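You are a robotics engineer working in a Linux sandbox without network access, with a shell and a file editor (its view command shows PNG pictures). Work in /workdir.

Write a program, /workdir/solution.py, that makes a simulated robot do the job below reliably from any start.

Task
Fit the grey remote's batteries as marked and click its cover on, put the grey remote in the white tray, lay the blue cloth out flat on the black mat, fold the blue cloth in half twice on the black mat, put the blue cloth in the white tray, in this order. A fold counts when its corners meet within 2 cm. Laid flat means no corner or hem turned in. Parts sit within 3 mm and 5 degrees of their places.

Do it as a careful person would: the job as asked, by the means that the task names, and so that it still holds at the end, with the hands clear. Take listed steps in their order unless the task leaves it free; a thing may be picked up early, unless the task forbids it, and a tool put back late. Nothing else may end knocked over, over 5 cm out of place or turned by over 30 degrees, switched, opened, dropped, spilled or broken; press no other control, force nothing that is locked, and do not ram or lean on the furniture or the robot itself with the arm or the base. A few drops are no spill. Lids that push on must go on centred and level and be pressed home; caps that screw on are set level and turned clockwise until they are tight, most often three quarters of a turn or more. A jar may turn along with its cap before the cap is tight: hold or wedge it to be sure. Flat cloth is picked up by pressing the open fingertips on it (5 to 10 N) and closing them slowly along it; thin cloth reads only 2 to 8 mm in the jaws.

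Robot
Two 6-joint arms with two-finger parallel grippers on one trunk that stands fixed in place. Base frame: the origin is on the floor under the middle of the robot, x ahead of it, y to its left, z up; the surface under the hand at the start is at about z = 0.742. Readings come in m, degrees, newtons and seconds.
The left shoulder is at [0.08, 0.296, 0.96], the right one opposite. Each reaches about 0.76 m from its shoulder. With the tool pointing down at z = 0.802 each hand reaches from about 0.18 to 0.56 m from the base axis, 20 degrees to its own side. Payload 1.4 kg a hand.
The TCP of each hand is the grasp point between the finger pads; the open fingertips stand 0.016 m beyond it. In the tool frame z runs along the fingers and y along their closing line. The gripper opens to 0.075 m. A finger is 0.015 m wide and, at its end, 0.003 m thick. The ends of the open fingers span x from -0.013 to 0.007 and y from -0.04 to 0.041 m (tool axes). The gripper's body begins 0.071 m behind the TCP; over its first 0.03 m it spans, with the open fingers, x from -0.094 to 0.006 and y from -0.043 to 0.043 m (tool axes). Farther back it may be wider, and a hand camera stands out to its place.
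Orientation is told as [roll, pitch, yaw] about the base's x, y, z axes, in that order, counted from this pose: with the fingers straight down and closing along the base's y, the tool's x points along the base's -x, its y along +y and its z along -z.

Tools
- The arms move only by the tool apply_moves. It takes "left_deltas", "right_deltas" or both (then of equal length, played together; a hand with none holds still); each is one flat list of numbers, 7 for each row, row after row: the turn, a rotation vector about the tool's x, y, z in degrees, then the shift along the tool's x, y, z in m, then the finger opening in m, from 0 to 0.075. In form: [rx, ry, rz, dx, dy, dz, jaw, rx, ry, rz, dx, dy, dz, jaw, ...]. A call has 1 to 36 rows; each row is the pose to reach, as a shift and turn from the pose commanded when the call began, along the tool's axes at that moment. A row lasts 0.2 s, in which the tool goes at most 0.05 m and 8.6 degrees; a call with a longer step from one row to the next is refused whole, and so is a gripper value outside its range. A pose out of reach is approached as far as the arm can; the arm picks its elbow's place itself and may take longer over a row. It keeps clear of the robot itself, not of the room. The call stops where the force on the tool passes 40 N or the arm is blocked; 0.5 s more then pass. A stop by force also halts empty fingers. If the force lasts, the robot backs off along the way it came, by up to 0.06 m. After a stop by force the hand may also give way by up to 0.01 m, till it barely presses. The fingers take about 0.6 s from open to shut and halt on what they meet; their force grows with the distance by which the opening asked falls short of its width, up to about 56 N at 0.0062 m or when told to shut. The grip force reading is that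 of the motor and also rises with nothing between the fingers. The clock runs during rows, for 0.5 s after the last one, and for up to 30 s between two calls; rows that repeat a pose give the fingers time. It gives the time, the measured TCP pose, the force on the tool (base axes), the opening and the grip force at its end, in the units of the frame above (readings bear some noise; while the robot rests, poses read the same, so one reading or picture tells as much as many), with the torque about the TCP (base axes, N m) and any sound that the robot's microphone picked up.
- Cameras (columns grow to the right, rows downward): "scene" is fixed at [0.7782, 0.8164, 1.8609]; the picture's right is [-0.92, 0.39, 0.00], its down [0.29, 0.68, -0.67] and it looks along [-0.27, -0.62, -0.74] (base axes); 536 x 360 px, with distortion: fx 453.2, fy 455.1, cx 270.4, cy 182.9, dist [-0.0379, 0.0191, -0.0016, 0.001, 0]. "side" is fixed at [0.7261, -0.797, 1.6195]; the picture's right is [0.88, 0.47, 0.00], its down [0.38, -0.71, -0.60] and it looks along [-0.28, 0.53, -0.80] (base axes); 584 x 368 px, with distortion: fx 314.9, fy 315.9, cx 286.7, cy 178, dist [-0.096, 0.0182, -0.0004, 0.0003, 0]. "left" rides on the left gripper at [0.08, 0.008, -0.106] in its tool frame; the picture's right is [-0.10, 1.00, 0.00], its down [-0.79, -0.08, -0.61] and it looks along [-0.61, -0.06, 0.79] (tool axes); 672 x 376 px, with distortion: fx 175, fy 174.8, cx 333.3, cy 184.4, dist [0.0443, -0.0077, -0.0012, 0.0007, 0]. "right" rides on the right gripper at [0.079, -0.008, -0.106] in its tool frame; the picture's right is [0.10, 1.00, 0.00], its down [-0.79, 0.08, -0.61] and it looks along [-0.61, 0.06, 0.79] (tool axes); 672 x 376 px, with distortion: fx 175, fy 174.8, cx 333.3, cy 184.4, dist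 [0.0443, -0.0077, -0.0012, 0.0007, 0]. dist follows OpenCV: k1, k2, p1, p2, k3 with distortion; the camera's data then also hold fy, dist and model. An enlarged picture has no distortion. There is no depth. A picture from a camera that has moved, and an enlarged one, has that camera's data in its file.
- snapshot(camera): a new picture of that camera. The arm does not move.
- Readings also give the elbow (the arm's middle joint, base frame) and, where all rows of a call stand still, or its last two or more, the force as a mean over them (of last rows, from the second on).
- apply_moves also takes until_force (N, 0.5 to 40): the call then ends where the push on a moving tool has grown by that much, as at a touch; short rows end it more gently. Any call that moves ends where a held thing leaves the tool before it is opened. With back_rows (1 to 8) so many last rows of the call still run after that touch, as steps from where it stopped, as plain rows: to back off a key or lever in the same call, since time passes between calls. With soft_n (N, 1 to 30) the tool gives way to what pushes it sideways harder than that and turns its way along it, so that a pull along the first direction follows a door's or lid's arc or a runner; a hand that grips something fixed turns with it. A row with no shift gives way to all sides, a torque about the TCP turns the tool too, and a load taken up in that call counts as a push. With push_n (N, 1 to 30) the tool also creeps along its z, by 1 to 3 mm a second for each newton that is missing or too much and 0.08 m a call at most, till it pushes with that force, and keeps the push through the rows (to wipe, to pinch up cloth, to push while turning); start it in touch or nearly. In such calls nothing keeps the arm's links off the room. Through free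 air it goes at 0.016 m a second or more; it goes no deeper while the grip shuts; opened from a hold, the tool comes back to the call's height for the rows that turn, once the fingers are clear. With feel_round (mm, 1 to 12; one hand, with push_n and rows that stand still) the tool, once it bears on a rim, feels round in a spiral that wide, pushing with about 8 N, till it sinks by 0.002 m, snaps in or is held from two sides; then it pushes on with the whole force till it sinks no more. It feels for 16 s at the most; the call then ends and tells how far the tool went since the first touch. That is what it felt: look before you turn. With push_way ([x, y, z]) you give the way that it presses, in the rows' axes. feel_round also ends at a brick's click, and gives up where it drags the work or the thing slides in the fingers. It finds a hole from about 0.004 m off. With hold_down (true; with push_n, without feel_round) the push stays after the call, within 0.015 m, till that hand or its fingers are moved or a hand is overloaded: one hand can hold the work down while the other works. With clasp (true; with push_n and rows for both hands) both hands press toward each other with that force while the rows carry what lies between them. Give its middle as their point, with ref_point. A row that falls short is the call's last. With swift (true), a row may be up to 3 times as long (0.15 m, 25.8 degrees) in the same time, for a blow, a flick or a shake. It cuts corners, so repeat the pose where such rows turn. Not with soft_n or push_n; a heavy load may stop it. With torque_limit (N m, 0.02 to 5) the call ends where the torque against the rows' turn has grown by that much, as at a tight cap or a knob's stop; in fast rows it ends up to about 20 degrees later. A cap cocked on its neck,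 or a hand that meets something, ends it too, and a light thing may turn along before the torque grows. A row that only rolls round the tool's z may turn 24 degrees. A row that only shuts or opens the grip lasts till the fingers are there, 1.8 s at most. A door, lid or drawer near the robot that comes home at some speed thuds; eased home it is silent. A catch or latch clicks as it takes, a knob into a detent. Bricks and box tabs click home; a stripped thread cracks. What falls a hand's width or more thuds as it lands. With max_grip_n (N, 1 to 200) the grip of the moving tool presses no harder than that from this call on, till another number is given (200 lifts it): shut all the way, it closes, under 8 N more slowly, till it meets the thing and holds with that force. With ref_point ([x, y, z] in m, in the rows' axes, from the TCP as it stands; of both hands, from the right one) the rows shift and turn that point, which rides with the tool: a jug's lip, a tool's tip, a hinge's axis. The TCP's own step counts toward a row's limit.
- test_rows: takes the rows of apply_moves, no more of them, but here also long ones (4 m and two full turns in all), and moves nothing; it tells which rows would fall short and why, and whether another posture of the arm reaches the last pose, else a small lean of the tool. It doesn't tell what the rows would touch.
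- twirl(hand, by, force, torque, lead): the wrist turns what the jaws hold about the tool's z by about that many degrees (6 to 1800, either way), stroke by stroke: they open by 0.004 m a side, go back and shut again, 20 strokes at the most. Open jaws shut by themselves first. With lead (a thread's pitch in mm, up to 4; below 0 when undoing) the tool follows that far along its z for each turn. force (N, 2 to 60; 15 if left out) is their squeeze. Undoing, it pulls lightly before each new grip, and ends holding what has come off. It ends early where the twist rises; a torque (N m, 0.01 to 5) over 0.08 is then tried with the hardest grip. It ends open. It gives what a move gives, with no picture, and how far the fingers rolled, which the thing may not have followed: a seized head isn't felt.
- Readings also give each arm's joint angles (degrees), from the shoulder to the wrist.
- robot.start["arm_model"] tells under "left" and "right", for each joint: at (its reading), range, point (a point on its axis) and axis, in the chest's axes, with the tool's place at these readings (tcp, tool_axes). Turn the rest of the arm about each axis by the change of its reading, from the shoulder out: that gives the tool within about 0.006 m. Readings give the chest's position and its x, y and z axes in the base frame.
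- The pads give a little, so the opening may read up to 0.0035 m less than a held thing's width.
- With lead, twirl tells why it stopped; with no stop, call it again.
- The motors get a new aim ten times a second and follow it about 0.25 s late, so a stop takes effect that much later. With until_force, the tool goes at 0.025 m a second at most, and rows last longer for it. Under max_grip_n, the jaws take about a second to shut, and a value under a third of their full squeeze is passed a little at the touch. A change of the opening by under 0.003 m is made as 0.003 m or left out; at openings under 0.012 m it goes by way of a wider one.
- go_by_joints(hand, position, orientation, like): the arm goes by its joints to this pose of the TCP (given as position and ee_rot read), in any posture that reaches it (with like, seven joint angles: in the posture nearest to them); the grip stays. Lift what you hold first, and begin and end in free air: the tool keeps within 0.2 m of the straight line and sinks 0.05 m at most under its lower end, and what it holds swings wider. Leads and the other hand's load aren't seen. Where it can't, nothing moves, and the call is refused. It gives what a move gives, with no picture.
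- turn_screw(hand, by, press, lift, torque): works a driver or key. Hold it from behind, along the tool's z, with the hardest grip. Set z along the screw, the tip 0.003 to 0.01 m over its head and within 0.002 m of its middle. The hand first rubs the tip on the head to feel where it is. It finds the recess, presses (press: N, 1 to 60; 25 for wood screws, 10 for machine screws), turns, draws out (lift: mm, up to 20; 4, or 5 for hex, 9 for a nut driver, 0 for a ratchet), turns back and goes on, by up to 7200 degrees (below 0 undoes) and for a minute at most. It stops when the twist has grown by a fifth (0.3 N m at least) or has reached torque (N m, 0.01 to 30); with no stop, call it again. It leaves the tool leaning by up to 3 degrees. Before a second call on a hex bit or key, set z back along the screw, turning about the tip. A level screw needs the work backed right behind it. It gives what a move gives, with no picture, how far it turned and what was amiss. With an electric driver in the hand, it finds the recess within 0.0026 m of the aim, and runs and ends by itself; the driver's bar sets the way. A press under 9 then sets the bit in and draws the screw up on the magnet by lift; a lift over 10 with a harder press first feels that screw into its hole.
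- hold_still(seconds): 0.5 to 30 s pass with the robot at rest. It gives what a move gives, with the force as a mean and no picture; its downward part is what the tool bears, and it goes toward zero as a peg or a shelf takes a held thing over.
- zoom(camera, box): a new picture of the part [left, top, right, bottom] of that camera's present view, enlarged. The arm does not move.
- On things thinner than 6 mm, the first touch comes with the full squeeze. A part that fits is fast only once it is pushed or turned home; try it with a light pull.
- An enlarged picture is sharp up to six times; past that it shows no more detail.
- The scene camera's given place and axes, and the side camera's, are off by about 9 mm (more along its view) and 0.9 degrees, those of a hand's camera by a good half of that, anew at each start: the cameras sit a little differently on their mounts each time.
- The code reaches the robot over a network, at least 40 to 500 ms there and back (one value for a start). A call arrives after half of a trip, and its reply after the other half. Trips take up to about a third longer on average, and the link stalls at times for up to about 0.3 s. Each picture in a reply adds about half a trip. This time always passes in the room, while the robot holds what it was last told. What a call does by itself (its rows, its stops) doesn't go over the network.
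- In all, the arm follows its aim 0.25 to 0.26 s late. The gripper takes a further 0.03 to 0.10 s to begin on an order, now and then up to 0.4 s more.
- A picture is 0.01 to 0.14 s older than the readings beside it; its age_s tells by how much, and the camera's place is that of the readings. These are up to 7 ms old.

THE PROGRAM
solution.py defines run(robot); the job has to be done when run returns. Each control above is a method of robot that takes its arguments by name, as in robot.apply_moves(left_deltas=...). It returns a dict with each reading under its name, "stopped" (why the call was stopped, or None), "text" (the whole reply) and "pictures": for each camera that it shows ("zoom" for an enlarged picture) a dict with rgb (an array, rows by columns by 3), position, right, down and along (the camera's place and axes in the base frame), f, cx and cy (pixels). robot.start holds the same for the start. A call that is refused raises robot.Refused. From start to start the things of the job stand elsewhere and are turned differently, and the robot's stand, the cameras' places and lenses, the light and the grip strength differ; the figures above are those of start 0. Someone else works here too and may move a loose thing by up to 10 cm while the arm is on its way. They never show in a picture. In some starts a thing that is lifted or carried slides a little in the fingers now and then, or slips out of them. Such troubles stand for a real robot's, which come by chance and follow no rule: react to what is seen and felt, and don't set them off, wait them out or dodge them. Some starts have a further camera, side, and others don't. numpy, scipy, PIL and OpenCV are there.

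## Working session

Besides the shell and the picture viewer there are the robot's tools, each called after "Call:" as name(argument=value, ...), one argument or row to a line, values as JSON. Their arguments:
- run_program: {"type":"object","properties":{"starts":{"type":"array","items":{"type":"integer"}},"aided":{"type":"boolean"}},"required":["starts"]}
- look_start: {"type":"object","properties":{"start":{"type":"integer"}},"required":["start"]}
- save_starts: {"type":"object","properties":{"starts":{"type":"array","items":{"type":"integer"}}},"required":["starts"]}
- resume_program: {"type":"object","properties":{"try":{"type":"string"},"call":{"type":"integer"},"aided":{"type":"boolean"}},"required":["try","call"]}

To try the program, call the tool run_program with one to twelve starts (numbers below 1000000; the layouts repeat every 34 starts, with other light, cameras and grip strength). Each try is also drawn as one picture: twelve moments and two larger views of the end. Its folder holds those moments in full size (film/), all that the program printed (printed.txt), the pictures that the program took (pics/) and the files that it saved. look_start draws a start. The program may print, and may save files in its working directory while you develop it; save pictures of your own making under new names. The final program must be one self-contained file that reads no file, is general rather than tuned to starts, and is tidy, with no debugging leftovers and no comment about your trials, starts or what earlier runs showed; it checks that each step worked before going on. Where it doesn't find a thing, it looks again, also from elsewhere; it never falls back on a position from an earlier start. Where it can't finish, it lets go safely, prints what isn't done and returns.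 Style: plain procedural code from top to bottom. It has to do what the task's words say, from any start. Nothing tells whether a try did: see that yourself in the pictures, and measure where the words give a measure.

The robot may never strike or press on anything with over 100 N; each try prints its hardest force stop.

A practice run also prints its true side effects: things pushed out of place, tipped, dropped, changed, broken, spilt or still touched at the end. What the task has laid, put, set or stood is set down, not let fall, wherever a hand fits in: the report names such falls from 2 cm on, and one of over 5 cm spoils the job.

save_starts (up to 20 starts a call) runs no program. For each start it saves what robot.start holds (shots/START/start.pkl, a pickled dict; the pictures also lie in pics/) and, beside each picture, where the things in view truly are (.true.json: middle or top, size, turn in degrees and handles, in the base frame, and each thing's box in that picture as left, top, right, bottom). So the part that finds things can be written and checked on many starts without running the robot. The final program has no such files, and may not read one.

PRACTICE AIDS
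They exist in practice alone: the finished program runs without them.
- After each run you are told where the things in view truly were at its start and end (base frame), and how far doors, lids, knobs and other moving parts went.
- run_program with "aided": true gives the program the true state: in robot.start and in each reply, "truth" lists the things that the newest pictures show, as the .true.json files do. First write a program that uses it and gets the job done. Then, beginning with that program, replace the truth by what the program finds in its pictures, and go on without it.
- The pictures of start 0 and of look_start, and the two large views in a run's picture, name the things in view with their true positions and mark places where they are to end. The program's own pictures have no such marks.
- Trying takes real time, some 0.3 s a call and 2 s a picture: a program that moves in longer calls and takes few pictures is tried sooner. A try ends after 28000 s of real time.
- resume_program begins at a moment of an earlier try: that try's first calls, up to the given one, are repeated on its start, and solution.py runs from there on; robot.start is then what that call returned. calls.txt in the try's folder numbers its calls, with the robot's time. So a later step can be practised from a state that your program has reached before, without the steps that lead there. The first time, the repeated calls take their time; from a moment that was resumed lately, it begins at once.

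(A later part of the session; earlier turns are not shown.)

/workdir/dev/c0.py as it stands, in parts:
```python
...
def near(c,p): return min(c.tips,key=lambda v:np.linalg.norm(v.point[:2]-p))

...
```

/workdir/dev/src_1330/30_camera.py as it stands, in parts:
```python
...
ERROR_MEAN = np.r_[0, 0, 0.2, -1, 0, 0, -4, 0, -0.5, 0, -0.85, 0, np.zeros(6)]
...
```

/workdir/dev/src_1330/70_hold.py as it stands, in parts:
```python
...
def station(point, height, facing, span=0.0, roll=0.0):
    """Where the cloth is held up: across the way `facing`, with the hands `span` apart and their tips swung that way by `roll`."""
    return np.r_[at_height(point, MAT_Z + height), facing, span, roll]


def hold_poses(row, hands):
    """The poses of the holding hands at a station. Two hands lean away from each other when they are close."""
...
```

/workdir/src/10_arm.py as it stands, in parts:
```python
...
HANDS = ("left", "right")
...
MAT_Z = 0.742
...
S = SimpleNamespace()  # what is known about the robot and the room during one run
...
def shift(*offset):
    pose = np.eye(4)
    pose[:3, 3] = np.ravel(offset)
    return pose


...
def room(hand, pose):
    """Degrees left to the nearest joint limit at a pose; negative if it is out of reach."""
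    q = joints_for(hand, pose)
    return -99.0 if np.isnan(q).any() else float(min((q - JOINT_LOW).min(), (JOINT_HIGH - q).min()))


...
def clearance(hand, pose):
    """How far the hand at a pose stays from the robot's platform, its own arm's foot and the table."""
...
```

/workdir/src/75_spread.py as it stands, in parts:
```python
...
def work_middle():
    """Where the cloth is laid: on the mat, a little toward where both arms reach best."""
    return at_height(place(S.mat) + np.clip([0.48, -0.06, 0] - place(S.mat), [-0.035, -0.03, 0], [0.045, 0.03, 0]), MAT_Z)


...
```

```bash
cd /workdir; cat src/50_remote.py | head -330
```

```text
# ---------------------------------------------------------------- picking and placing

# For each thing: the pieces that are fitted, the half size, how far a first guess may be off, the scores from which it
# counts as spotted and as made out, the fingertips' height in its frame, its width in the jaws, their opening and squeeze,
# and how it may lie on other things after a fall (height and pitch).
THINGS = {
    "remote": SimpleNamespace(pieces=REMOTE, half=(0.085, 0.024), spread=(4, 4, 3, 0.7, 0.7, 4), score=0.8, share=0.4,
                              tips=0.006, width=0.048, opening=0.07, squeeze=45, perches=((0.012, 8), (0.012, -8), (0.022, 15), (0.022, -15))),
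    "cover": SimpleNamespace(pieces=COVER, half=(0.031, 0.024), spread=(4, 4, 3, 1, 1, 4), score=0.62, share=0.6,
                             tips=0.0035, width=0.048, opening=0.064, squeeze=35, perches=((0.008, 12), (0.008, -12))),
    "battery": SimpleNamespace(pieces=BATTERY, half=(0.025, 0.008), spread=(4, 4, 4, 0.01, 8, 8), score=0.3, share=0.65,
                               tips=-0.0035, width=0.0143, opening=0.026, squeeze=30, perches=((0.008, 0), (0.015, 0), (0.023, 0))),
    "tray": SimpleNamespace(pieces=TRAY, half=(0.155, 0.105), spread=(15, 15, 1, 0.2, 0.2, 5), score=0.45, share=0.3)}
CARRY = 0.036  # things are carried this high above the table
SLOW = 0.014  # and by steps of this length
WIDE = (0.007, 0.004, 0.002, 0.001, 0.0006)  # the reaches of a fit that starts from a rough guess
TILT = 9  # a part goes into the remote one end first, at this angle


def vantage_poses(hand):
    """Places from which a hand's camera sees its side of the table, the strip along the robot's platform included."""
    side = SIDE[hand]
    poses = [tool([x, side * y, z], side * yaw, lean) for x, y, z, yaw, lean in (
        (0.34, 0.38, 0.98, -80, 0), (0.37, 0.1, 0.98, 65, 0), (0.3, 0.2, 1.0, -10, 15), (0.4, 0.4, 0.98, 100, 5), (0.38, 0.02, 0.96, -60, 15))]
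    return [pose for pose in poses if room(hand, pose) > 1]


def table_cells(views):
    """The cells of the green top and of the mat, without the neighbouring tables."""
    grid = np.dstack([TABLE, np.full(TABLE.shape[:2], TABLE_Z)])
    green = sum(np.nan_to_num(sample(shades_of(view).green, project(view, grid))) > 0.06 for view in views) > 0
    green = cv2.morphologyEx(green.astype(np.uint8), cv2.MORPH_OPEN, np.ones((5, 5))) | within(S.mat, 0.22, 0.22)
    _, labels, stats, _ = cv2.connectedComponentsWithStats(green)
    inside = carry(inv(S.mat), grid[labels == 1 + stats[1:, 4].argmax()])
    low, high = np.percentile(inside, 0.3, axis=0), np.percentile(inside, 99.7, axis=0)
    return within(S.mat @ shift((low + high) / 2), *(high - low)[:2] / 2)


def look_over(side=1):
    """Pictures of the mat and of the table to its left (1) or right (-1) from all cameras, as the arms stand."""
    area = box_corners((0.17, 0.7), (S.mat[1, 3] - 0.25 * side, S.mat[1, 3] + 0.55 * side), [TABLE_Z])
    return [look_closely(name, area) for name in S.fixed] + [look(hand) for hand in HANDS]


def spot(name, views):
    if name == "tray":
        return spot_tray(views, S.table & ~within(S.mat, 0.2, 0.2))
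    if name == "cover":
        return spot_cover(views, S.table, S.place["remote"])
    if name == "battery":
        return spot_battery(views, S.table, [S.place["remote"] @ seat(slot) for slot in S.filled if slot])
    return spot_remote(views, S.table)


def search(hand, name):
    """Find a thing on the table, looking from more and more places."""
    for each in HANDS:
        rise(each, 0.86)
    park(OTHER[hand])
    views, matches = [], []
    for pose in vantage_poses(hand):
        travel(hand, pose, pause=2)
        views = views + look_over(SIDE[hand])
        for trial in (views, views[-2:]):
            matches.append((*spot(name, trial), trial))
            DBG('search', name, np.round(place(matches[-1][0]), 3), round(yaw_of(matches[-1][0])), round(matches[-1][1], 2))
            if matches[-1][1] > THINGS[name].score:
                S.place[name], _, S.views = matches[-1]
                return S.place[name]
    pose, score, S.views = max(matches, key=lambda match: match[1])
    if score < 0.6 * THINGS[name].score:
        raise Failed(f"the {name} was not found")
    S.place[name] = pose
    return pose


def frame_of(name, pose, margin=0.012):
    half_x, half_y = np.add(THINGS[name].half, margin)
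    return carry(pose, box_corners((-half_x, half_x), (-half_y, half_y), (0, 0.015)))


def upright(pose, up):
    """A battery's pose rolled about its axis so that its z is nearest to `up`."""
    local = pose[:3, :3].T @ up
    return pose @ turn(0, np.degrees(np.arctan2(-local[1], local[2])))


def make_out(name, view, pose):
    """The pose of a lying thing that fits the picture best, and the share of its edges that agree with it."""
    thing, fits, sight_line = THINGS[name], [], place(view.pose) - place(pose)
    for up, pitch in ((0, 0), *(thing.perches if name in S.fallen else ())):
        spread = np.maximum(thing.spread, (4, 4, 4, 0, 5, 4) if up else 0)
        perched = shift(up * (Z + sight_line / sight_line[2]) / 2) @ pose @ turn(1, pitch)
        for guess in [perched] + [perched @ shift(sum(SLEEVE), 0, 0) @ turn(2, 180)] * (name == "battery"):
            guess = line_up([view], thing.pieces, guess, 0.012, (-6, -3, 0, 3, 6))
            fits.append((*fit_pose([view], thing.pieces, guess, spread, WIDE), up))
        if name == "remote":
            fits.append((*fit_pose([view], thing.pieces, fit_pose([view], [LABEL], guess, spread, WIDE)[0], spread, WIDE[2:]), up))
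    DBG('  fit', name, [round(float(f[1]), 2) for f in fits])
    return max(fits, key=lambda fit: fit[1] - 0.05 * (fit[2] > 0) + (0.6 * cap_shows(view, fit[0]) if name == "battery" else 0))[:2]


def first(options, complaint):
    for option in options:
        return option
    raise Failed(complaint)


def can_lower(hand, pose):
    return all(reachable(hand, shift(0, 0, up) @ pose) for up in (0, 0.02, 0.04))


def grasps(hand, name, pose):
    """The poses from which the hand can take a thing, the plainest first."""
    thing, found = THINGS[name], []
    for flip, pitch, roll in box_corners((0, 180), range(-36, 37, 6), range(-24, 25, 8) if name == "battery" else [0]):
        lift = 0.006 * abs(np.sin(np.radians(pitch))) + 0.005 * abs(np.sin(np.radians(roll)))
        grasp = pose @ shift(-0.004 if name == "remote" else 0, 0, 0) @ turn(0, roll) @ shift(0, 0, thing.tips + lift)
        grasp = grasp @ by_tips(tool([0, 0, 0], flip, pitch))
        q = joints_for(hand, grasp)
        if not np.isnan(q).any():
            found.append((abs(pitch) + 0.8 * abs(roll) + 0.03 * abs(q[5]) + 0.5 * max(40 - q[2], 0), grasp))
    found.sort(key=lambda entry: entry[0])
    return (grasp for _, grasp in found if can_lower(hand, grasp))


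def in_hand(name, grasp, pose):
    held = inv(grasp) @ pose
    return upright(held, -Z) if name == "battery" else held


def plan(hand, name, pose, goals):
    """A grasp of the thing at `pose` with which the hand can also set it at one of the goals, and that goal."""
    for grasp in grasps(hand, name, pose) if len(goals) else ():
        for goal in goals:
            down, remote = goal @ inv(in_hand(name, grasp, pose)), S.place["remote"]
            if name != "remote" and np.linalg.norm(carry(inv(remote), place(goal)) - BAY * X) < 0.02:
                tilted = shift(place(goal) + 0.03 * Z) @ twist(TILT * remote[:3, 1]) @ shift(-place(goal)) @ down
                label_hidden = name == "cover" and down[:3, 0] @ remote[:3, 0] > 0
                if label_hidden or not reachable(hand, tilted):
                    continue
            if can_lower(hand, down):
                return grasp, goal
    return None, None


def look_pose(hand, grasp, back, height):
    """A pose above a grasp from which the camera has a clear sight of the thing."""
    pose = shift(0, 0, height) @ grasp @ shift(back, 0, 0)
    pose = shift(max(0.2 - place(pose @ mount(hand))[0], 0), 0, 0) @ pose
    inward = unit(at_height(SHOULDER[hand] - place(pose), 0))
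    options = (shift(k * inward) @ pose for k in (0, 0.015, -0.015, 0.03, -0.03, 0.05, -0.05))
    return first((option for option in options if reachable(hand, option, 2)), f"the {hand} hand cannot look there")


def sight(hand, name, goals=()):
    """Go over a thing and measure its pose closely, searching anew if it is no longer where it was seen."""
    for _ in range(3):
        pose = search(hand, name) if S.place.get(name) is None else S.place[name]
        grasp = plan(hand, name, pose, goals)[0]
        if grasp is None:
            grasp = first(grasps(hand, name, pose), f"the {hand} hand cannot take the {name}")
        rise(hand, 0.8)
        glide(hand, look_pose(hand, grasp, 0.03 if name == "remote" else 0, 0.055), THINGS[name].opening, pause=2)
        view = look_closely(hand, frame_of(name, pose))
        pose, share = make_out(name, view, pose)
        keep_fit(view, [(pose, name)])
        S.place[name] = pose if share > THINGS[name].share else None
        if S.place[name] is not None:
            return view
    S.fallen.add(name)
    raise Failed(f"the {name} could not be made out closely")


def holds(hand, name):
    return THINGS[name].width - 0.005 < gap(hand) < THINGS[name].width + 0.003


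def hover(hand, grasp, opening):
    glide(hand, shift(0, 0, 0.035) @ grasp, opening)
    go(hand, shift(0, 0, 0.018) @ grasp, step=0.01, pause=1)
    settle(hand, shift(0, 0, 0.018) @ grasp, 0.0015, 3)
    if np.linalg.norm((place(now(hand)) - place(grasp))[:2]) > 0.004:
        S.unsure.add(hand)
        raise Failed(f"the {hand} hand does not get to its place")


def seize(hand, name, pose, grasp, lift):
    """Lower the hovering hand round a thing, close the fingers and lift it."""
    lowered = go(hand, grasp, step=0.005, pause=1)
    if lowered:
        settle(hand, grasp, 0.0018, 2); show(hand, 'at grasp')
    if not lowered or place(now(hand))[2] - grasp[2, 3] > 0.0035:
        S.fallen.add(name)
        raise Failed(f"a finger landed on something beside the {name}")
    grip(hand, 0, 1, max_grip_n=THINGS[name].squeeze)
    held = inv(now(hand)) @ pose
    held[1, 3] = 0
    S.load = SimpleNamespace(hand=hand, name=name, held=upright(held, -Z) if name == "battery" else held, back=now(hand))
    if not (holds(hand, name) and go(hand, shift(0, 0, lift) @ aim(hand), step=0.01) and holds(hand, name)):
        raise Failed(f"the {name} did not come up in the fingers")


def pick(hand, name, grasp, lift=CARRY):
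    """Take up the thing that has just been sighted, after a last look at it."""
    thing, pose = THINGS[name], S.place[name]
    S.place[name] = None
    hover(hand, grasp, thing.opening)
    view = look_closely(hand, frame_of(name, pose))
    again, share = fit_pose([view], thing.pieces, pose, np.multiply(thing.spread, 0.4))
    keep_fit(view, [(again, name)]); DBG('  again', np.round(place(inv(pose) @ again) * 1000, 1), round(share, 2))
    in_sight = np.isfinite(sample(shades_of(view).light, project(view, frame_of(name, pose, -0.004)))).mean() > 0.7
    if in_sight and share < thing.share / 2:
        raise Failed(f"the {name} has moved")
    better = shift(at_height(place(again) - place(pose), 0) * (share > thing.share))
    seize(hand, name, better @ pose, better @ grasp, lift)


def check_load():
    if not holds(S.load.hand, S.load.name):
        raise Failed(f"the {S.load.name} slipped out of the fingers")


def move_load(*poses, step, pause=0):
    go(S.load.hand, *poses, step=step, pause=pause)
    check_load()


def carry_to(pose):
    try:
        glide(S.load.hand, pose, pause=1, step=SLOW)
    finally:
        check_load()


def release(wider=0.01):
    hand, name, S.load = S.load.hand, S.load.name, None
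    if not holds(hand, name):
        S.fallen.add(name)
    grip(hand, THINGS[name].width + wider, 1)
    rise(hand, 0.8)
    resync(hand)


def put_down(goal):
    """Carry the held thing to a place, see how it lies in the fingers by now, and set it down."""
    load = S.load
    carry_to(shift(0, 0, CARRY) @ goal @ inv(load.held))
    pose = now(load.hand) @ load.held
    view = look_closely(load.hand, frame_of(load.name, pose))
    pose, share = fit_pose([view], THINGS[load.name].pieces, pose, (5, 0.5, 2, 0.3, 3, 0.7), WIDE)
    keep_fit(view, [(pose, load.name)]); DBG('  slid', np.round(place(inv(load.held) @ inv(now(load.hand)) @ pose) * 1000, 1))
    if share > THINGS[load.name].share / 2 and load.name != "battery":
        load.held = inv(now(load.hand)) @ pose
    down = goal @ inv(load.held)
    move_load(shift(0, 0, 0.026) @ down, shift(0, 0, -0.002) @ down, step=0.008, pause=1); show(load.hand, 'put down')
    S.place[load.name] = goal
    S.fallen.discard(load.name)
    release()


def recover():
    """After a mishap: take what is still held back to where it came from, let go and lift the hands clear."""
    load = S.load
    if load and holds(load.hand, load.name):
        try:
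            rise(load.hand, load.back[2, 3] - TIP + CARRY)
            carry_to(shift(0, 0, CARRY) @ load.back)
            move_load(load.back, step=0.008, pause=1)
        except Failed as trouble:
            print(trouble)
    if load:
        release()
    for hand in HANDS:
        rise(hand, 0.84)


def attempt(step, *arguments, tries=8):
    """Do a step, starting it afresh after each mishap."""
    for again in range(tries):
        try:
            if again:
                recover()
            return step(*arguments)
        except MISHAPS as trouble:
            print(f"{trouble}; trying again"); DBG('MISHAP', trouble if isinstance(trouble, Failed) else traceback.format_exc())
    raise Failed("too many mishaps")


def work_spots(name):
    """Free places for a thing, on the mat or beside it, lying across the left arm's reach, the handiest first."""
    bare = overhead(S.views, MAT_Z + 0.006)[3]
    taken = np.where(within(S.mat, 0.22, 0.22), bare < -0.3, (bare < 0.1) | ~S.table)
    taken &= ~within(S.place[name], *np.add(THINGS[name].half, 0.02))
    if name != "remote" and S.place.get("remote") is not None:
        taken |= within(S.place["remote"], 0.095, 0.035)
    taken = np.insert(TABLE[::2, ::2][cv2.erode(taken.astype(np.uint8), np.ones((3, 3)))[::2, ::2] > 0], 2, 0, 1)
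    half, spots = np.array(THINGS[name].half), []
    for x, y, turned in box_corners(np.arange(0.24, 0.53, 0.02), np.arange(-0.14, 0.3, 0.02), (-110, -90, -70, 70, 90, 110)):
        pose = shift(x, y, 0) @ turn(2, heading([x, y, 0] - SHOULDER["left"]) + turned)
        on_mat = (np.abs(carry(inv(S.mat), frame_of(name, pose, 0.008))[:, :2]) < MAT_SIZE / 2).all(1)
        if on_mat.all() or not on_mat.any():
            pose[2, 3] = (MAT_Z if on_mat.all() else TABLE_Z) + RADIUS * (name == "battery")
            spots.append((np.hypot(x - 0.36, y - 0.02) + 0.001 * abs(abs(turned) - 90) + 0.05 * ~on_mat.all(), pose))
    spots.sort(key=lambda entry: entry[0])
    free = (pose for _, pose in spots if not (np.abs(carry(inv(pose), taken)[:, :2]) < half + 0.025).all(1).any())
    return list(islice((pose for pose in free if name != "remote" or handy(pose)), 30))


def move_nearer(hand, name):
    """Move the thing that has just been sighted to a handy place."""
    grasp, goal = plan(hand, name, S.place[name], work_spots(name))
    if grasp is None:
        raise Failed(f"there is no free place for the {name}")
    pick(hand, name, grasp)
    put_down(goal)


def fetch(hand, name, goals):
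    """Take a thing up so that it can be set at one of the goals, shifting it to a handier place first if need be."""
    for _ in range(2):
        sight(hand, name, goals)
        grasp, goal = plan(hand, name, S.place[name], goals)
        if grasp is not None:
            pick(hand, name, grasp)
            return goal
        move_nearer(hand, name)
    raise Failed(f"the {name} cannot be taken in a fitting way")
```

```bash
cd /workdir; cat src/50_remote.py | tail -n +331
```

```text
# ---------------------------------------------------------------- the remote

def seat(slot):
    """A battery's place in the slot (1 or -1), turned as that slot's marks say."""
    return shift(BAY, slot * SLOT, SEAT) @ turn(2, 0 if S.marks[slot] > 0 else 180)


def handy(remote):
    """Whether the remote lies level, where the left hand can work on its bay from either end and the right one can take it."""
    bay = remote @ shift(BAY, 0, 0.03)
    level = remote[2, 2] > np.cos(np.radians(4)) and remote[2, 3] < MAT_Z + 0.008
    workable = all(can_lower("left", bay @ turn(1, tilt) @ tool([0, 0, 0], flip)) for flip in (0, 180) for tilt in (0, TILT))
    return level and workable and next(grasps("right", "remote", remote), None) is not None


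def ready_remote():
    """Sight the remote and, if it doesn't lie handy, move it."""
    view = sight("left", "remote")
    on_mat = np.abs(carry(inv(S.mat), frame_of("remote", S.place["remote"], 0))[:, :2]).max() < MAT_SIZE / 2
    if not (handy(S.place["remote"]) and (on_mat or S.marks)):
        move_nearer("left", "remote")
        view = sight("left", "remote")
    return view


def lift_cover_off(spotted):
    """Take the cover off the remote, where it is hard to see, and put it down by itself."""
    x, y, _ = spotted
    pose = S.place["remote"] @ (shift(np.clip(x, 0.035, 0.051), y / 2, 0.0115) if 0.008 < x < 0.078 else shift(x, y / 2, 0.022))
    grasp, goal = plan("left", "cover", pose, work_spots("cover"))
    if grasp is None:
        raise Failed("there is no free place for the cover")
    S.place["cover"] = None
    rise("left", 0.82)
    hover("left", grasp, OPEN)
    seize("left", "cover", pose, grasp, CARRY - 0.012)
    put_down(goal)


def draw_remote_away(point):
    """Slide the remote away from a point, holding it by the end that is farther from there."""
    sight("left", "remote")
    remote = S.place["remote"]
    local = carry(inv(remote), point)
    away = heading(remote[:3, :3] @ (np.clip(local, [-0.06, 0, 0], [0.06, 0, 0]) - local))
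    grasp = first(grasps("left", "remote", remote @ shift(-0.045 if local[0] > -0.01 else 0.05, 0, 0)), "the remote cannot be taken")
    steps = [shift(0.05 * way(away + turned)) for turned in (0, 25, -25, 50, -50)]
    step = first((step for step in sorted(steps, key=lambda step: not handy(step @ remote)) if can_lower("left", step @ grasp)), "the remote is hemmed in")
    pick("left", "remote", grasp, 0.002)
    move_load(step @ aim("left"), step @ shift(0, 0, -0.002) @ aim("left"), step=0.006, pause=1)
    S.place["remote"] = step @ remote
    release()


def separate(name):
    """Make room for the fingers, if a part has come to lie on the remote or against it."""
    thing = THINGS[name]
    if S.place.get(name) is None:
        search("left", name)
    if name == "battery" and name in S.fallen:
        sight("left", name)
    local = inv(S.place["remote"]) @ S.place[name]
    fingers = carry(local, box_corners(np.linspace(-0.03, 0.03, 5), np.linspace(-1, 1, 5) * (thing.opening / 2 + 0.01), [0]))
    on_top = (np.abs(place(local)[:2]) < [0.085, 0.018]).all(); DBG('  separate', np.round(place(local) * 1000))
    if on_top and name == "cover":
        lift_cover_off(place(local))
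    elif not on_top and (np.abs(fingers[:, :2]) < THINGS["remote"].half).all(1).any():
        point = place(S.place.pop(name))
        draw_remote_away(point)
        ready_remote()


def read_slots():
    """Read the way round that each slot's drawing asks for, looking from more places till it is plain."""
    view = ready_remote()
    S.marks = {1: 0.0, -1: 0.0}
    for flip, back in ((0, 0), (180, 0), (0, 0.03), (180, 0.03), (0, -0.03)):
        for slot in S.marks:
            S.marks[slot] += read_marks(view, S.place["remote"], slot)
        DBG('marks', S.marks)
        if min(np.abs(list(S.marks.values()))) > 0.12:
            return
        glide("left", look_pose("left", S.place["remote"] @ tool([BAY, 0, 0.025], flip), back, 0.04), pause=2)
        view = look_closely("left", frame_of("remote", S.place["remote"]))
        S.place["remote"], _ = make_out("remote", view, S.place["remote"])
    raise Failed("the marks in the remote could not be read")


def without(view, name, pose):
    """The same view, with what a held thing hides left out."""
    mask = np.zeros(view.rgb.shape[:2], np.uint8)
    half_x, half_y = THINGS[name].half
    cover_up(mask, view, carry(pose, box_corners((-half_x, half_x), (-half_y, half_y), (-0.006, 0.006) if name == "battery" else (0, 0.012))))
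    seen = SimpleNamespace(pale=np.where(cv2.dilate(mask, np.ones((5, 5))), np.nan, shades_of(view).pale))
    return SimpleNamespace(pose=view.pose, lens=view.lens, shades=seen)


def look_past_load():
    """Pictures of the held part and the remote under it: one with the part, and all of them without it."""
    load, remote = S.load, S.place["remote"]
    part = now(load.hand) @ load.held
    frames = [np.vstack([frame_of(load.name, part, 0.005), carry(remote, box_corners((0.005, 0.09), (-0.025, 0.025), [0.015]))])]
    if load.name == "cover":
        frames.append(carry(remote, box_corners((-0.06, 0.01), (-0.02, 0.02), [0.022])))
    views = [look_closely(load.hand, frame) for frame in frames]
    return views[0], [without(view, load.name, part) for view in views]


def locate_remote(views, guess, reach):
    """The remote's pose under the held part. The cover hides the bay, so there the label leads."""
    spread = (2, 2, 1.5, 0.3, 0.3, 1.5)
    if S.load.name == "cover":
        guess, _ = fit_pose(views, [LABEL], line_up(views, [LABEL], guess, reach, (-3, 0, 3)), spread)
        return fit_pose(views, OPEN_REMOTE, guess, spread, (0.0012, 0.0006))
    return fit_pose(views, OPEN_REMOTE, line_up(views, OPEN_REMOTE, guess, reach, (-3, 0, 3)), spread, (0.002, 0.001, 0.0006))


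def measure_both():
    """Measure the held part and the remote under it in the same picture."""
    load = S.load
    view, bare = look_past_load()
    part, share = fit_pose([view], THINGS[load.name].pieces, now(load.hand) @ load.held, (3, 0.5, 1, 0.3, 2, 1), WIDE)
    remote, agreed = locate_remote(bare, S.place["remote"], 0.006)
    keep_fit(view, [(part, load.name), (remote, 'remote')])
    DBG('  over remote', np.round(place(inv(S.place['remote']) @ remote) * 1000, 1), round(agreed, 2), 'held', np.round(place(inv(now(load.hand)) @ part) * 1000, 1), round(share, 2))
    if share < 0.28 or agreed < 0.35:
        S.place["remote"] = None
        raise Failed(f"the {load.name} or the remote is not where it should be")
    load.held, S.place["remote"] = in_hand(load.name, now(load.hand), part), remote


def over(goal, along, height, tilt):
    """The tool pose that holds the load near its place on the remote, with the end toward the remote's +x tilted down."""
    middle = shift(place(goal))
    return S.place["remote"] @ shift(along, 0, height) @ middle @ turn(1, tilt) @ inv(middle) @ goal @ inv(S.load.held)


def snapped():
    return any("snap" in sound or "click" in sound for sound in S.heard)


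def lay_in(goal, short, force):
    """Dip one end of the held part into the bay, slide it up to the bay's end, level it, press on it and let go."""
    hand = S.load.hand
    carry_to(over(goal, -short, 0.028, 0))
    move_load(over(goal, -short, 0.028, TILT), step=0.008, pause=1)
    measure_both()
    move_load(over(goal, -short, 0.019, TILT), step=0.005, pause=1)
    settle(hand, over(goal, -short, 0.019, TILT), 0.0008, 4)
    check_load()
    move_load(over(goal, -short, 0.0105, TILT), step=0.003, pause=1); rec('dipped', goal)
    move_load(over(goal, 0.003, 0.0105, TILT), step=0.002); rec('slid', goal)
    move_load(*(over(goal, 0.003 + 0.002 * k, 0.0105 - 0.006 * k, TILT * (1 - k)) for k in np.linspace(0.2, 1, 5)), step=0.03); rec('level', goal)
    move_load(over(goal, 0.003, -0.003, 0), step=0.002, pause=1); rec('down', goal)
    press(hand, force)
    press(hand, 0); rec('pressed %d' % force, goal)
    release(0.005)


def thumb(point, opening, force):
    """Press on a point of the remote with the fingertips."""
    poses = [S.place["remote"] @ shift(point) @ by_tips(tool([0, 0, 0], flip)) @ shift(0.003, 0, 0) for flip in (0, 180)]
    pose = min(poses, key=lambda pose: np.linalg.norm(twist_of(inv(aim("left")) @ pose)) + 999 * (not can_lower("left", pose)))
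    glide("left", shift(0, 0, 0.03) @ pose, opening)
    go("left", shift(0, 0, 0.012) @ pose, step=0.006, pause=1)
    settle("left", shift(0, 0, 0.012) @ pose, 0.001, 4)
    go("left", shift(0, 0, -0.004) @ pose, step=0.003, pause=1); show("left", 'thumb')
    press("left", force); show("left", 'pressing')
    press("left", 0)
    rise("left", 0.8)
    resync("left")


def looks_filled(view, name, pose):
    """Whether red shows only where it should with a part at this pose: on a battery's minus half, and nowhere on the cover."""
    def red_share(xs, ys, z):
        return (sample(shades_of(view).red, project(view, carry(pose, box_corners(xs, ys, [z])))) > 0.14).mean()

    if name == "cover":
        return red_share(np.linspace(-0.02, 0.02, 9), (-SLOT, SLOT), 0.009) < 0.15
    minus, plus = (red_share(np.linspace(0.015, 0.02, 4) * end, np.linspace(-0.005, 0.005, 7), 0.006) for end in (-1, 1)); DBG('  red', round(minus, 2), round(plus, 2))
    return minus > plus + 0.25


def laid_at(view, name, goal):
    """The pose of a part that was laid into the remote, or None, and how far its ends are from their places, in mm."""
    there, pieces = S.place["remote"] @ goal, THINGS[name].pieces
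    spread = (1, 1, 4, 0.01, 3, 2) if name == "battery" else (2, 3, 3, 2, 3, 2)
    guesses = [line_up([view], pieces, shift(0, 0, up) @ there, 0.004) for up in (0, 0.006)]
    pose, share = max((fit_pose([view], pieces, guess, spread, WIDE[2:]) for guess in guesses), key=lambda fit: fit[1])
    ends = np.outer((-1, 1), X) * THINGS[name].half[0]
    off = 1000 * np.abs(carry(inv(there) @ pose, ends) - ends).max(0)
    keep_fit(view, [(pose, name), (S.place["remote"], 'remote')]); DBG('  fitted', name, np.round(place(inv(there) @ pose) * 1000, 1), np.round(off, 1), round(share, 2), snapped()); tparts()
    return pose if share > 0.3 and looks_filled(view, name, pose) else None, off


def fit_part(name, slot):
    """Lay a battery into its slot (1 or -1) or the cover on the bay (0), and press it till it has clicked home."""
    goals, short, force, top, opening = (([seat(slot)], 0.0035, 8, SEAT + RADIUS, 0.005) if slot else
                                         ([LID, LID @ turn(2, 180)], 0.006, 18, 0.022, 0.025))
    if S.place.get("remote") is None:
        ready_remote()
    if slot not in S.filled:
        separate(name)
        goal = fetch("left", name, [S.place["remote"] @ goal for goal in goals])
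        S.heard.clear()
        try:
            lay_in(shift(0, S.aside.pop(slot, 0), 0) @ inv(S.place["remote"]) @ goal, short, force)
        except Failed as trouble:
            if not S.load or holds("left", name):
                raise
            print(f"{trouble}; looking whether it has fallen into its place"); DBG('MISHAP', trouble)
            release()
        S.filled.append(slot)
    for presses in range(4):
        pose, off = laid_at(ready_remote(), name, goals[0])
        looks_home = pose is not None and (off[1] if slot and snapped() else off.max()) < 2.5
        if looks_home and presses >= (1 if snapped() else 3):
            return S.fallen.discard(name)
        if presses == 3 or not snapped() and (pose is None or off[1] > 3 or off[2] > 12 - 4 * min(presses, 1)):
            break
        thumb([BAY, slot * SLOT, top], opening, 20 + 2 * presses)
    if slot or not snapped():
        if pose is not None and name not in S.fallen:
            S.aside[slot] = -0.6 * np.clip(carry(inv(S.place["remote"]), place(pose))[1] - slot * SLOT, -0.003, 0.003)
        S.filled.remove(slot)
        S.fallen.add(name)
        S.place[name] = pose
    raise Failed(f"the {name} is not home")


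def see_tray(guess):
    """The tray's pose as the cameras now show it, with its x toward the end that is nearer to the right arm."""
    views = look_over(-1)
    guesses = [guess, spot("tray", views)[0]]
    tray, share = max((fit_pose(views, TRAY, guess, THINGS["tray"].spread, (0.025, 0.012, 0.006)) for guess in guesses), key=lambda fit: fit[1])
    keep_fit(views[-1], [(tray, 'tray')]); DBG('tray', place(tray), yaw_of(tray), share)
    if share < THINGS["tray"].share:
        raise Failed("the tray could not be made out")
    S.place["tray"] = tray if tray[:3, 0] @ (SHOULDER["right"] - place(tray)) > 0 else tray @ turn(2, 180)
    return S.place["tray"]


def overlook_tray(tray):
    reach = unit(at_height(place(tray) - SHOULDER["right"], 0))
    options = (tool(at_height(place(tray) - reach * back, z), heading(reach), 5) for back in (0.03, 0.06, 0.1, 0.14) for z in (1.0, 0.95))
    travel("right", first((pose for pose in options if reachable("right", pose)), "the tray is out of reach"), pause=2)


def find_tray():
    """Spot the tray and fit its outline from above."""
    tray = search("right", "tray")
    overlook_tray(tray)
    return see_tray(tray)


def tray_has_moved():
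    before = S.place["tray"]
    corners = frame_of("tray", before), frame_of("tray", see_tray(before))
    return np.linalg.norm(corners[0][:, None] - corners[1], axis=2).min(1).max() > 0.016


def stow_remote():
    """Set the remote across one end of the tray, the near one if the arm can."""
    tray = find_tray()
    goals = [tray @ shift(along, 0, 0.004) @ turn(2, yaw) for along in (0.103, 0.09, -0.103, 0.075, -0.08) for yaw in (90, -90)]
    for goals in (goals[:2], goals[:6], goals):
        if S.place.get("remote") is None:
            search("right", "remote")
        if plan("right", "remote", S.place["remote"], goals)[0] is not None:
            break
    goal = fetch("right", "remote", goals)
    carry_to(shift(0, 0, CARRY) @ goal @ inv(S.load.held))
    if tray_has_moved():
        raise Failed("the tray has moved")
    put_down(goal)
    sight("right", "remote")
    inside = carry(inv(see_tray(tray)), frame_of("remote", S.place["remote"], 0))
    DBG('in tray', np.round(inside[::2], 3).tolist())
    if (np.abs(inside) > [0.155, 0.105, 0.03]).any():
        raise Failed("the remote does not lie in the tray")
```

```bash
cd /workdir; cp -r src dev/src_1400; cat dev/sub.py; cat dev/hd.py; cat dev/ll.sh dev/mm.sh; sed -n 1,80p src/30_camera.py | head -120; grep -n "def park" -A14 src/*.py
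```

```text
def sub(f,*pairs):
    s=open(f).read()
    for a,b in zip(pairs[::2],pairs[1::2]):
        assert s.count(a)==1,(f,a,s.count(a))
        s=s.replace(a,b)
    open(f,'w').write(s)
import sys,glob,pickle,json
exec(''.join(open(f).read() for f in sorted(glob.glob('/workdir/src/[1-8]*.py'))))
exec(open('/workdir/dev/dbg.py').read())
#!/bin/bash
# ll.sh n [regex]: logs of the last n run folders
cd /workdir; date +%H:%M; for R in $(ls -dt runs/*|head -$1|tac); do echo "== $R"; grep -E "${2:-.}" $R/log.txt | grep -v -E '^ *(File|try: f)|~~|\^\^' | sed -E 's/^\[ *([0-9]+)\|[ 0-9]+\]/\1/; s/np.float(32|64)//g; s/ +/ /g; s/\.0\b//g; s/, /,/g' | cut -c1-${W:-170} | tail -${T:-60}; done
#!/bin/bash
# mm.sh n glob cols scale: montage of the last n run folders
cd /workdir; F=""; for R in $(ls -dt runs/*|head -$1|tac); do F="$F $(ls $R/$2.png 2>/dev/null| grep -v film.png | awk -F/ '{print substr($3,2) "\t" $0}' | sort | cut -f2)"; done; python3 dev/m.py a ${3:-4} ${4:-0.5} $F
# ---------------------------------------------------------------- cameras

def lens_of(picture):
    matrix = np.array([[picture["f"], 0, picture["cx"]], [0, picture.get("fy") or picture["f"], picture["cy"]], [0, 0, 1]])
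    distortion = np.zeros(5) if picture.get("dist") is None else np.array(picture["dist"], float)
    return SimpleNamespace(matrix=matrix, distortion=distortion, size=np.array(picture["rgb"].shape[1::-1]))


def given_pose(picture):
    u, _, v = np.linalg.svd(np.column_stack([picture["right"], picture["down"], picture["along"]]))
    pose = shift(picture["position"])
    pose[:3, :3] = u @ v
    return pose


def mount(hand, errors=None):
    """The camera's true pose in the tool frame."""
    errors = S.errors[hand] if errors is None else errors
    return shift(errors[12:15] / 1000) @ twist(errors[15:18]) @ S.mount[hand]


def camera(name):
    """A view without a picture: where a camera now stands, and its lens."""
    pose = now(name) @ mount(name) if name in HANDS else S.fixed[name]
    return SimpleNamespace(name=name, pose=pose, lens=S.lens[name])


def view_of(name, picture):
    if name in HANDS:
        note_joints(name, given_pose(picture) @ inv(S.mount[name]))
    view = camera(name)
    view.rgb, view.lens = picture["rgb"], lens_of(picture)
    view.arms = {hand: (S.link[hand].copy(), gap(hand)) for hand in HANDS}
    return view


def look(name):
    return view_of(name, listen(S.robot.snapshot(camera=name))["pictures"][name])


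def look_closely(name, points):
    """An enlarged picture that holds the given points, as far as the camera sees them."""
    view = camera(name)
    pixels = project(view, points)
    pixels = np.clip(pixels[np.isfinite(pixels[:, 0])], 0, view.lens.size)
    if not len(pixels):
        return look(name)
    low, high = pixels.min(0), pixels.max(0)
    half = view.lens.size / 2 * np.clip(((high - low + 2) / view.lens.size).max(), 1 / 6, 1)
    if half[0] > view.lens.size[0] / 2.4:
        return look(name)
    middle = np.clip((low + high) / 2, half, view.lens.size - half)
    box = [int(round(v)) for v in (*(middle - half), *(middle + half))]
    return view_of(name, listen(S.robot.zoom(camera=name, box=box))["pictures"]["zoom"])


def pixels_of(lens, local):
    """Pixels of points given in the camera's own axes; NaN far outside its field."""
    depth = np.where(local[..., 2] > 0.35 * np.linalg.norm(local, axis=-1), local[..., 2], np.nan)
    x, y = local[..., 0] / depth, local[..., 1] / depth
    k1, k2, p1, p2, k3 = lens.distortion
    r2 = x * x + y * y
    scale = 1 + r2 * (k1 + r2 * (k2 + r2 * k3))
    x, y = x * scale + 2 * p1 * x * y + p2 * (r2 + 2 * x * x), y * scale + p1 * (r2 + 2 * y * y) + 2 * p2 * x * y
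    return np.stack([lens.matrix[0, 0] * x + lens.matrix[0, 2], lens.matrix[1, 1] * y + lens.matrix[1, 2]], -1)


def project(view, points):
    return pixels_of(view.lens, carry(inv(view.pose), points))


def rays(view, pixels):
    flat = cv2.undistortPoints(np.asarray(pixels, float).reshape(-1, 1, 2), view.lens.matrix, view.lens.distortion)[:, 0]
    return unit(np.column_stack([flat, np.ones(len(flat))]) @ view.pose[:3, :3].T)


def on_plane(view, pixels, z):
    along = rays(view, pixels)
    return place(view.pose) + along * ((z - view.pose[2, 3]) / along[:, 2:])

src/30_camera.py:244:def park(hand, jaw=None):
src/30_camera.py-245-    travel(hand, tool([0.27, 0.42 * SIDE[hand], 1.0], 10 * SIDE[hand], 10), jaw)
src/30_camera.py-246-
src/30_camera.py-247-
src/30_camera.py-248-def calibration_poses(hand):
src/30_camera.py-249-    """Poses of very unlike attitudes, each placed so that the hand's camera sees much of the mat."""
src/30_camera.py-250-    side, edge = SIDE[hand], carry(S.mat, MAT_EDGE[::4])
src/30_camera.py-251-    towards = heading(place(S.mat) - SHOULDER[hand])
src/30_camera.py-252-    spots = box_corners(np.arange(0.3, 0.56, 0.06), side * np.arange(-0.12, 0.25, 0.06), (0.89, 0.94, 1.0))
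src/30_camera.py-253-
src/30_camera.py-254-    def edges_in_view(pose):
src/30_camera.py-255-        trial = SimpleNamespace(lens=S.lens[hand], pose=pose @ mount(hand))
src/30_camera.py-256-        pixels = project(trial, edge) / trial.lens.size
src/30_camera.py-257-        inside = (np.abs(pixels - 0.5) < 0.47).all(1) & ((pixels[:, 1] < 0.42) | (np.abs(pixels[:, 0] - 0.5) > 0.24))
src/30_camera.py-258-        return np.sqrt(inside.reshape(4, -1).sum(1)).sum()
```

```bash
cd /workdir; cat > dev/t13.py <<'E'
exec(open('/workdir/dev/hd.py').read())
S.errors={h:ERROR_MEAN.copy() for h in HANDS}
for mx,my in((.386,-.19),(.386,.02),(.46,-.08),(.536,-.19),(.536,.02)):
    S.mat=shift(mx,my,MAT_Z);near=work_middle();near[0]=max(mx-.17,.33)
    out=[]
    for p,h in((near-.075*X,.325),(near-.075*X,.298),(near-.03*X,.25),(work_middle()+(.3-.137)*X,.335),(work_middle()+(.34-.137)*X,.335),(work_middle()+(.34-.137)*X,.29),(work_middle()+(.137-.3)*X,.335),(work_middle()+(.137-.34)*X,.335)):
        ps=hold_poses(station(p,h,0,.28),HANDS)
        out.append('%.2f:'%p[0]+'/'.join('%d,%d,%d'%(room(k,v),np.degrees(np.arccos(-v[2,2])),clearance(k,v)*1000) for k,v in ps.items()))
    print(mx,my,*out)
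E
OMP_NUM_THREADS=1 python3 dev/t13.py
```

```text
0.386 -0.19 0.26:5,19,111/5,22,133 0.26:6,15,114/5,15,125 0.30:5,8,120/5,0,146 0.59:8,52,210/10,32,181 0.63:5,58,217/5,38,189 0.63:7,53,216/5,32,187 0.27:5,21,113/5,23,144 0.23:6,21,109/5,31,119
0.386 0.02 0.26:5,17,127/5,17,130 0.26:5,11,125/5,11,127 0.30:6,1,144/5,0,148 0.59:8,39,190/9,38,190 0.63:5,45,199/6,44,198 0.63:9,40,200/5,38,195 0.27:5,19,133/5,19,136 0.23:5,20,115/5,21,117
0.46 -0.08 0.26:6,17,122/5,19,139 0.26:5,11,120/5,12,137 0.30:5,2,135/5,0,154 0.64:9,51,210/7,43,197 0.68:8,58,219/6,50,207 0.68:5,52,215/8,45,207 0.32:5,19,141/5,18,164 0.28:6,19,130/5,20,152
0.536 -0.19 0.29:5,20,118/5,18,152 0.29:6,16,121/5,12,147 0.34:5,10,127/5,0,162 0.66:7,64,225/9,44,200 0.70:8,73,233/6,51,210 0.70:5,67,231/8,46,209 0.34:6,24,130/5,17,168 0.30:5,22,120/5,20,157
0.536 0.02 0.29:5,16,141/5,16,145 0.29:6,11,141/5,10,144 0.34:5,2,157/5,1,160 0.66:9,51,210/5,49,205 0.70:6,58,218/7,57,217 0.70:8,53,217/9,52,217 0.34:5,18,157/5,18,163 0.30:5,18,144/5,18,148
```

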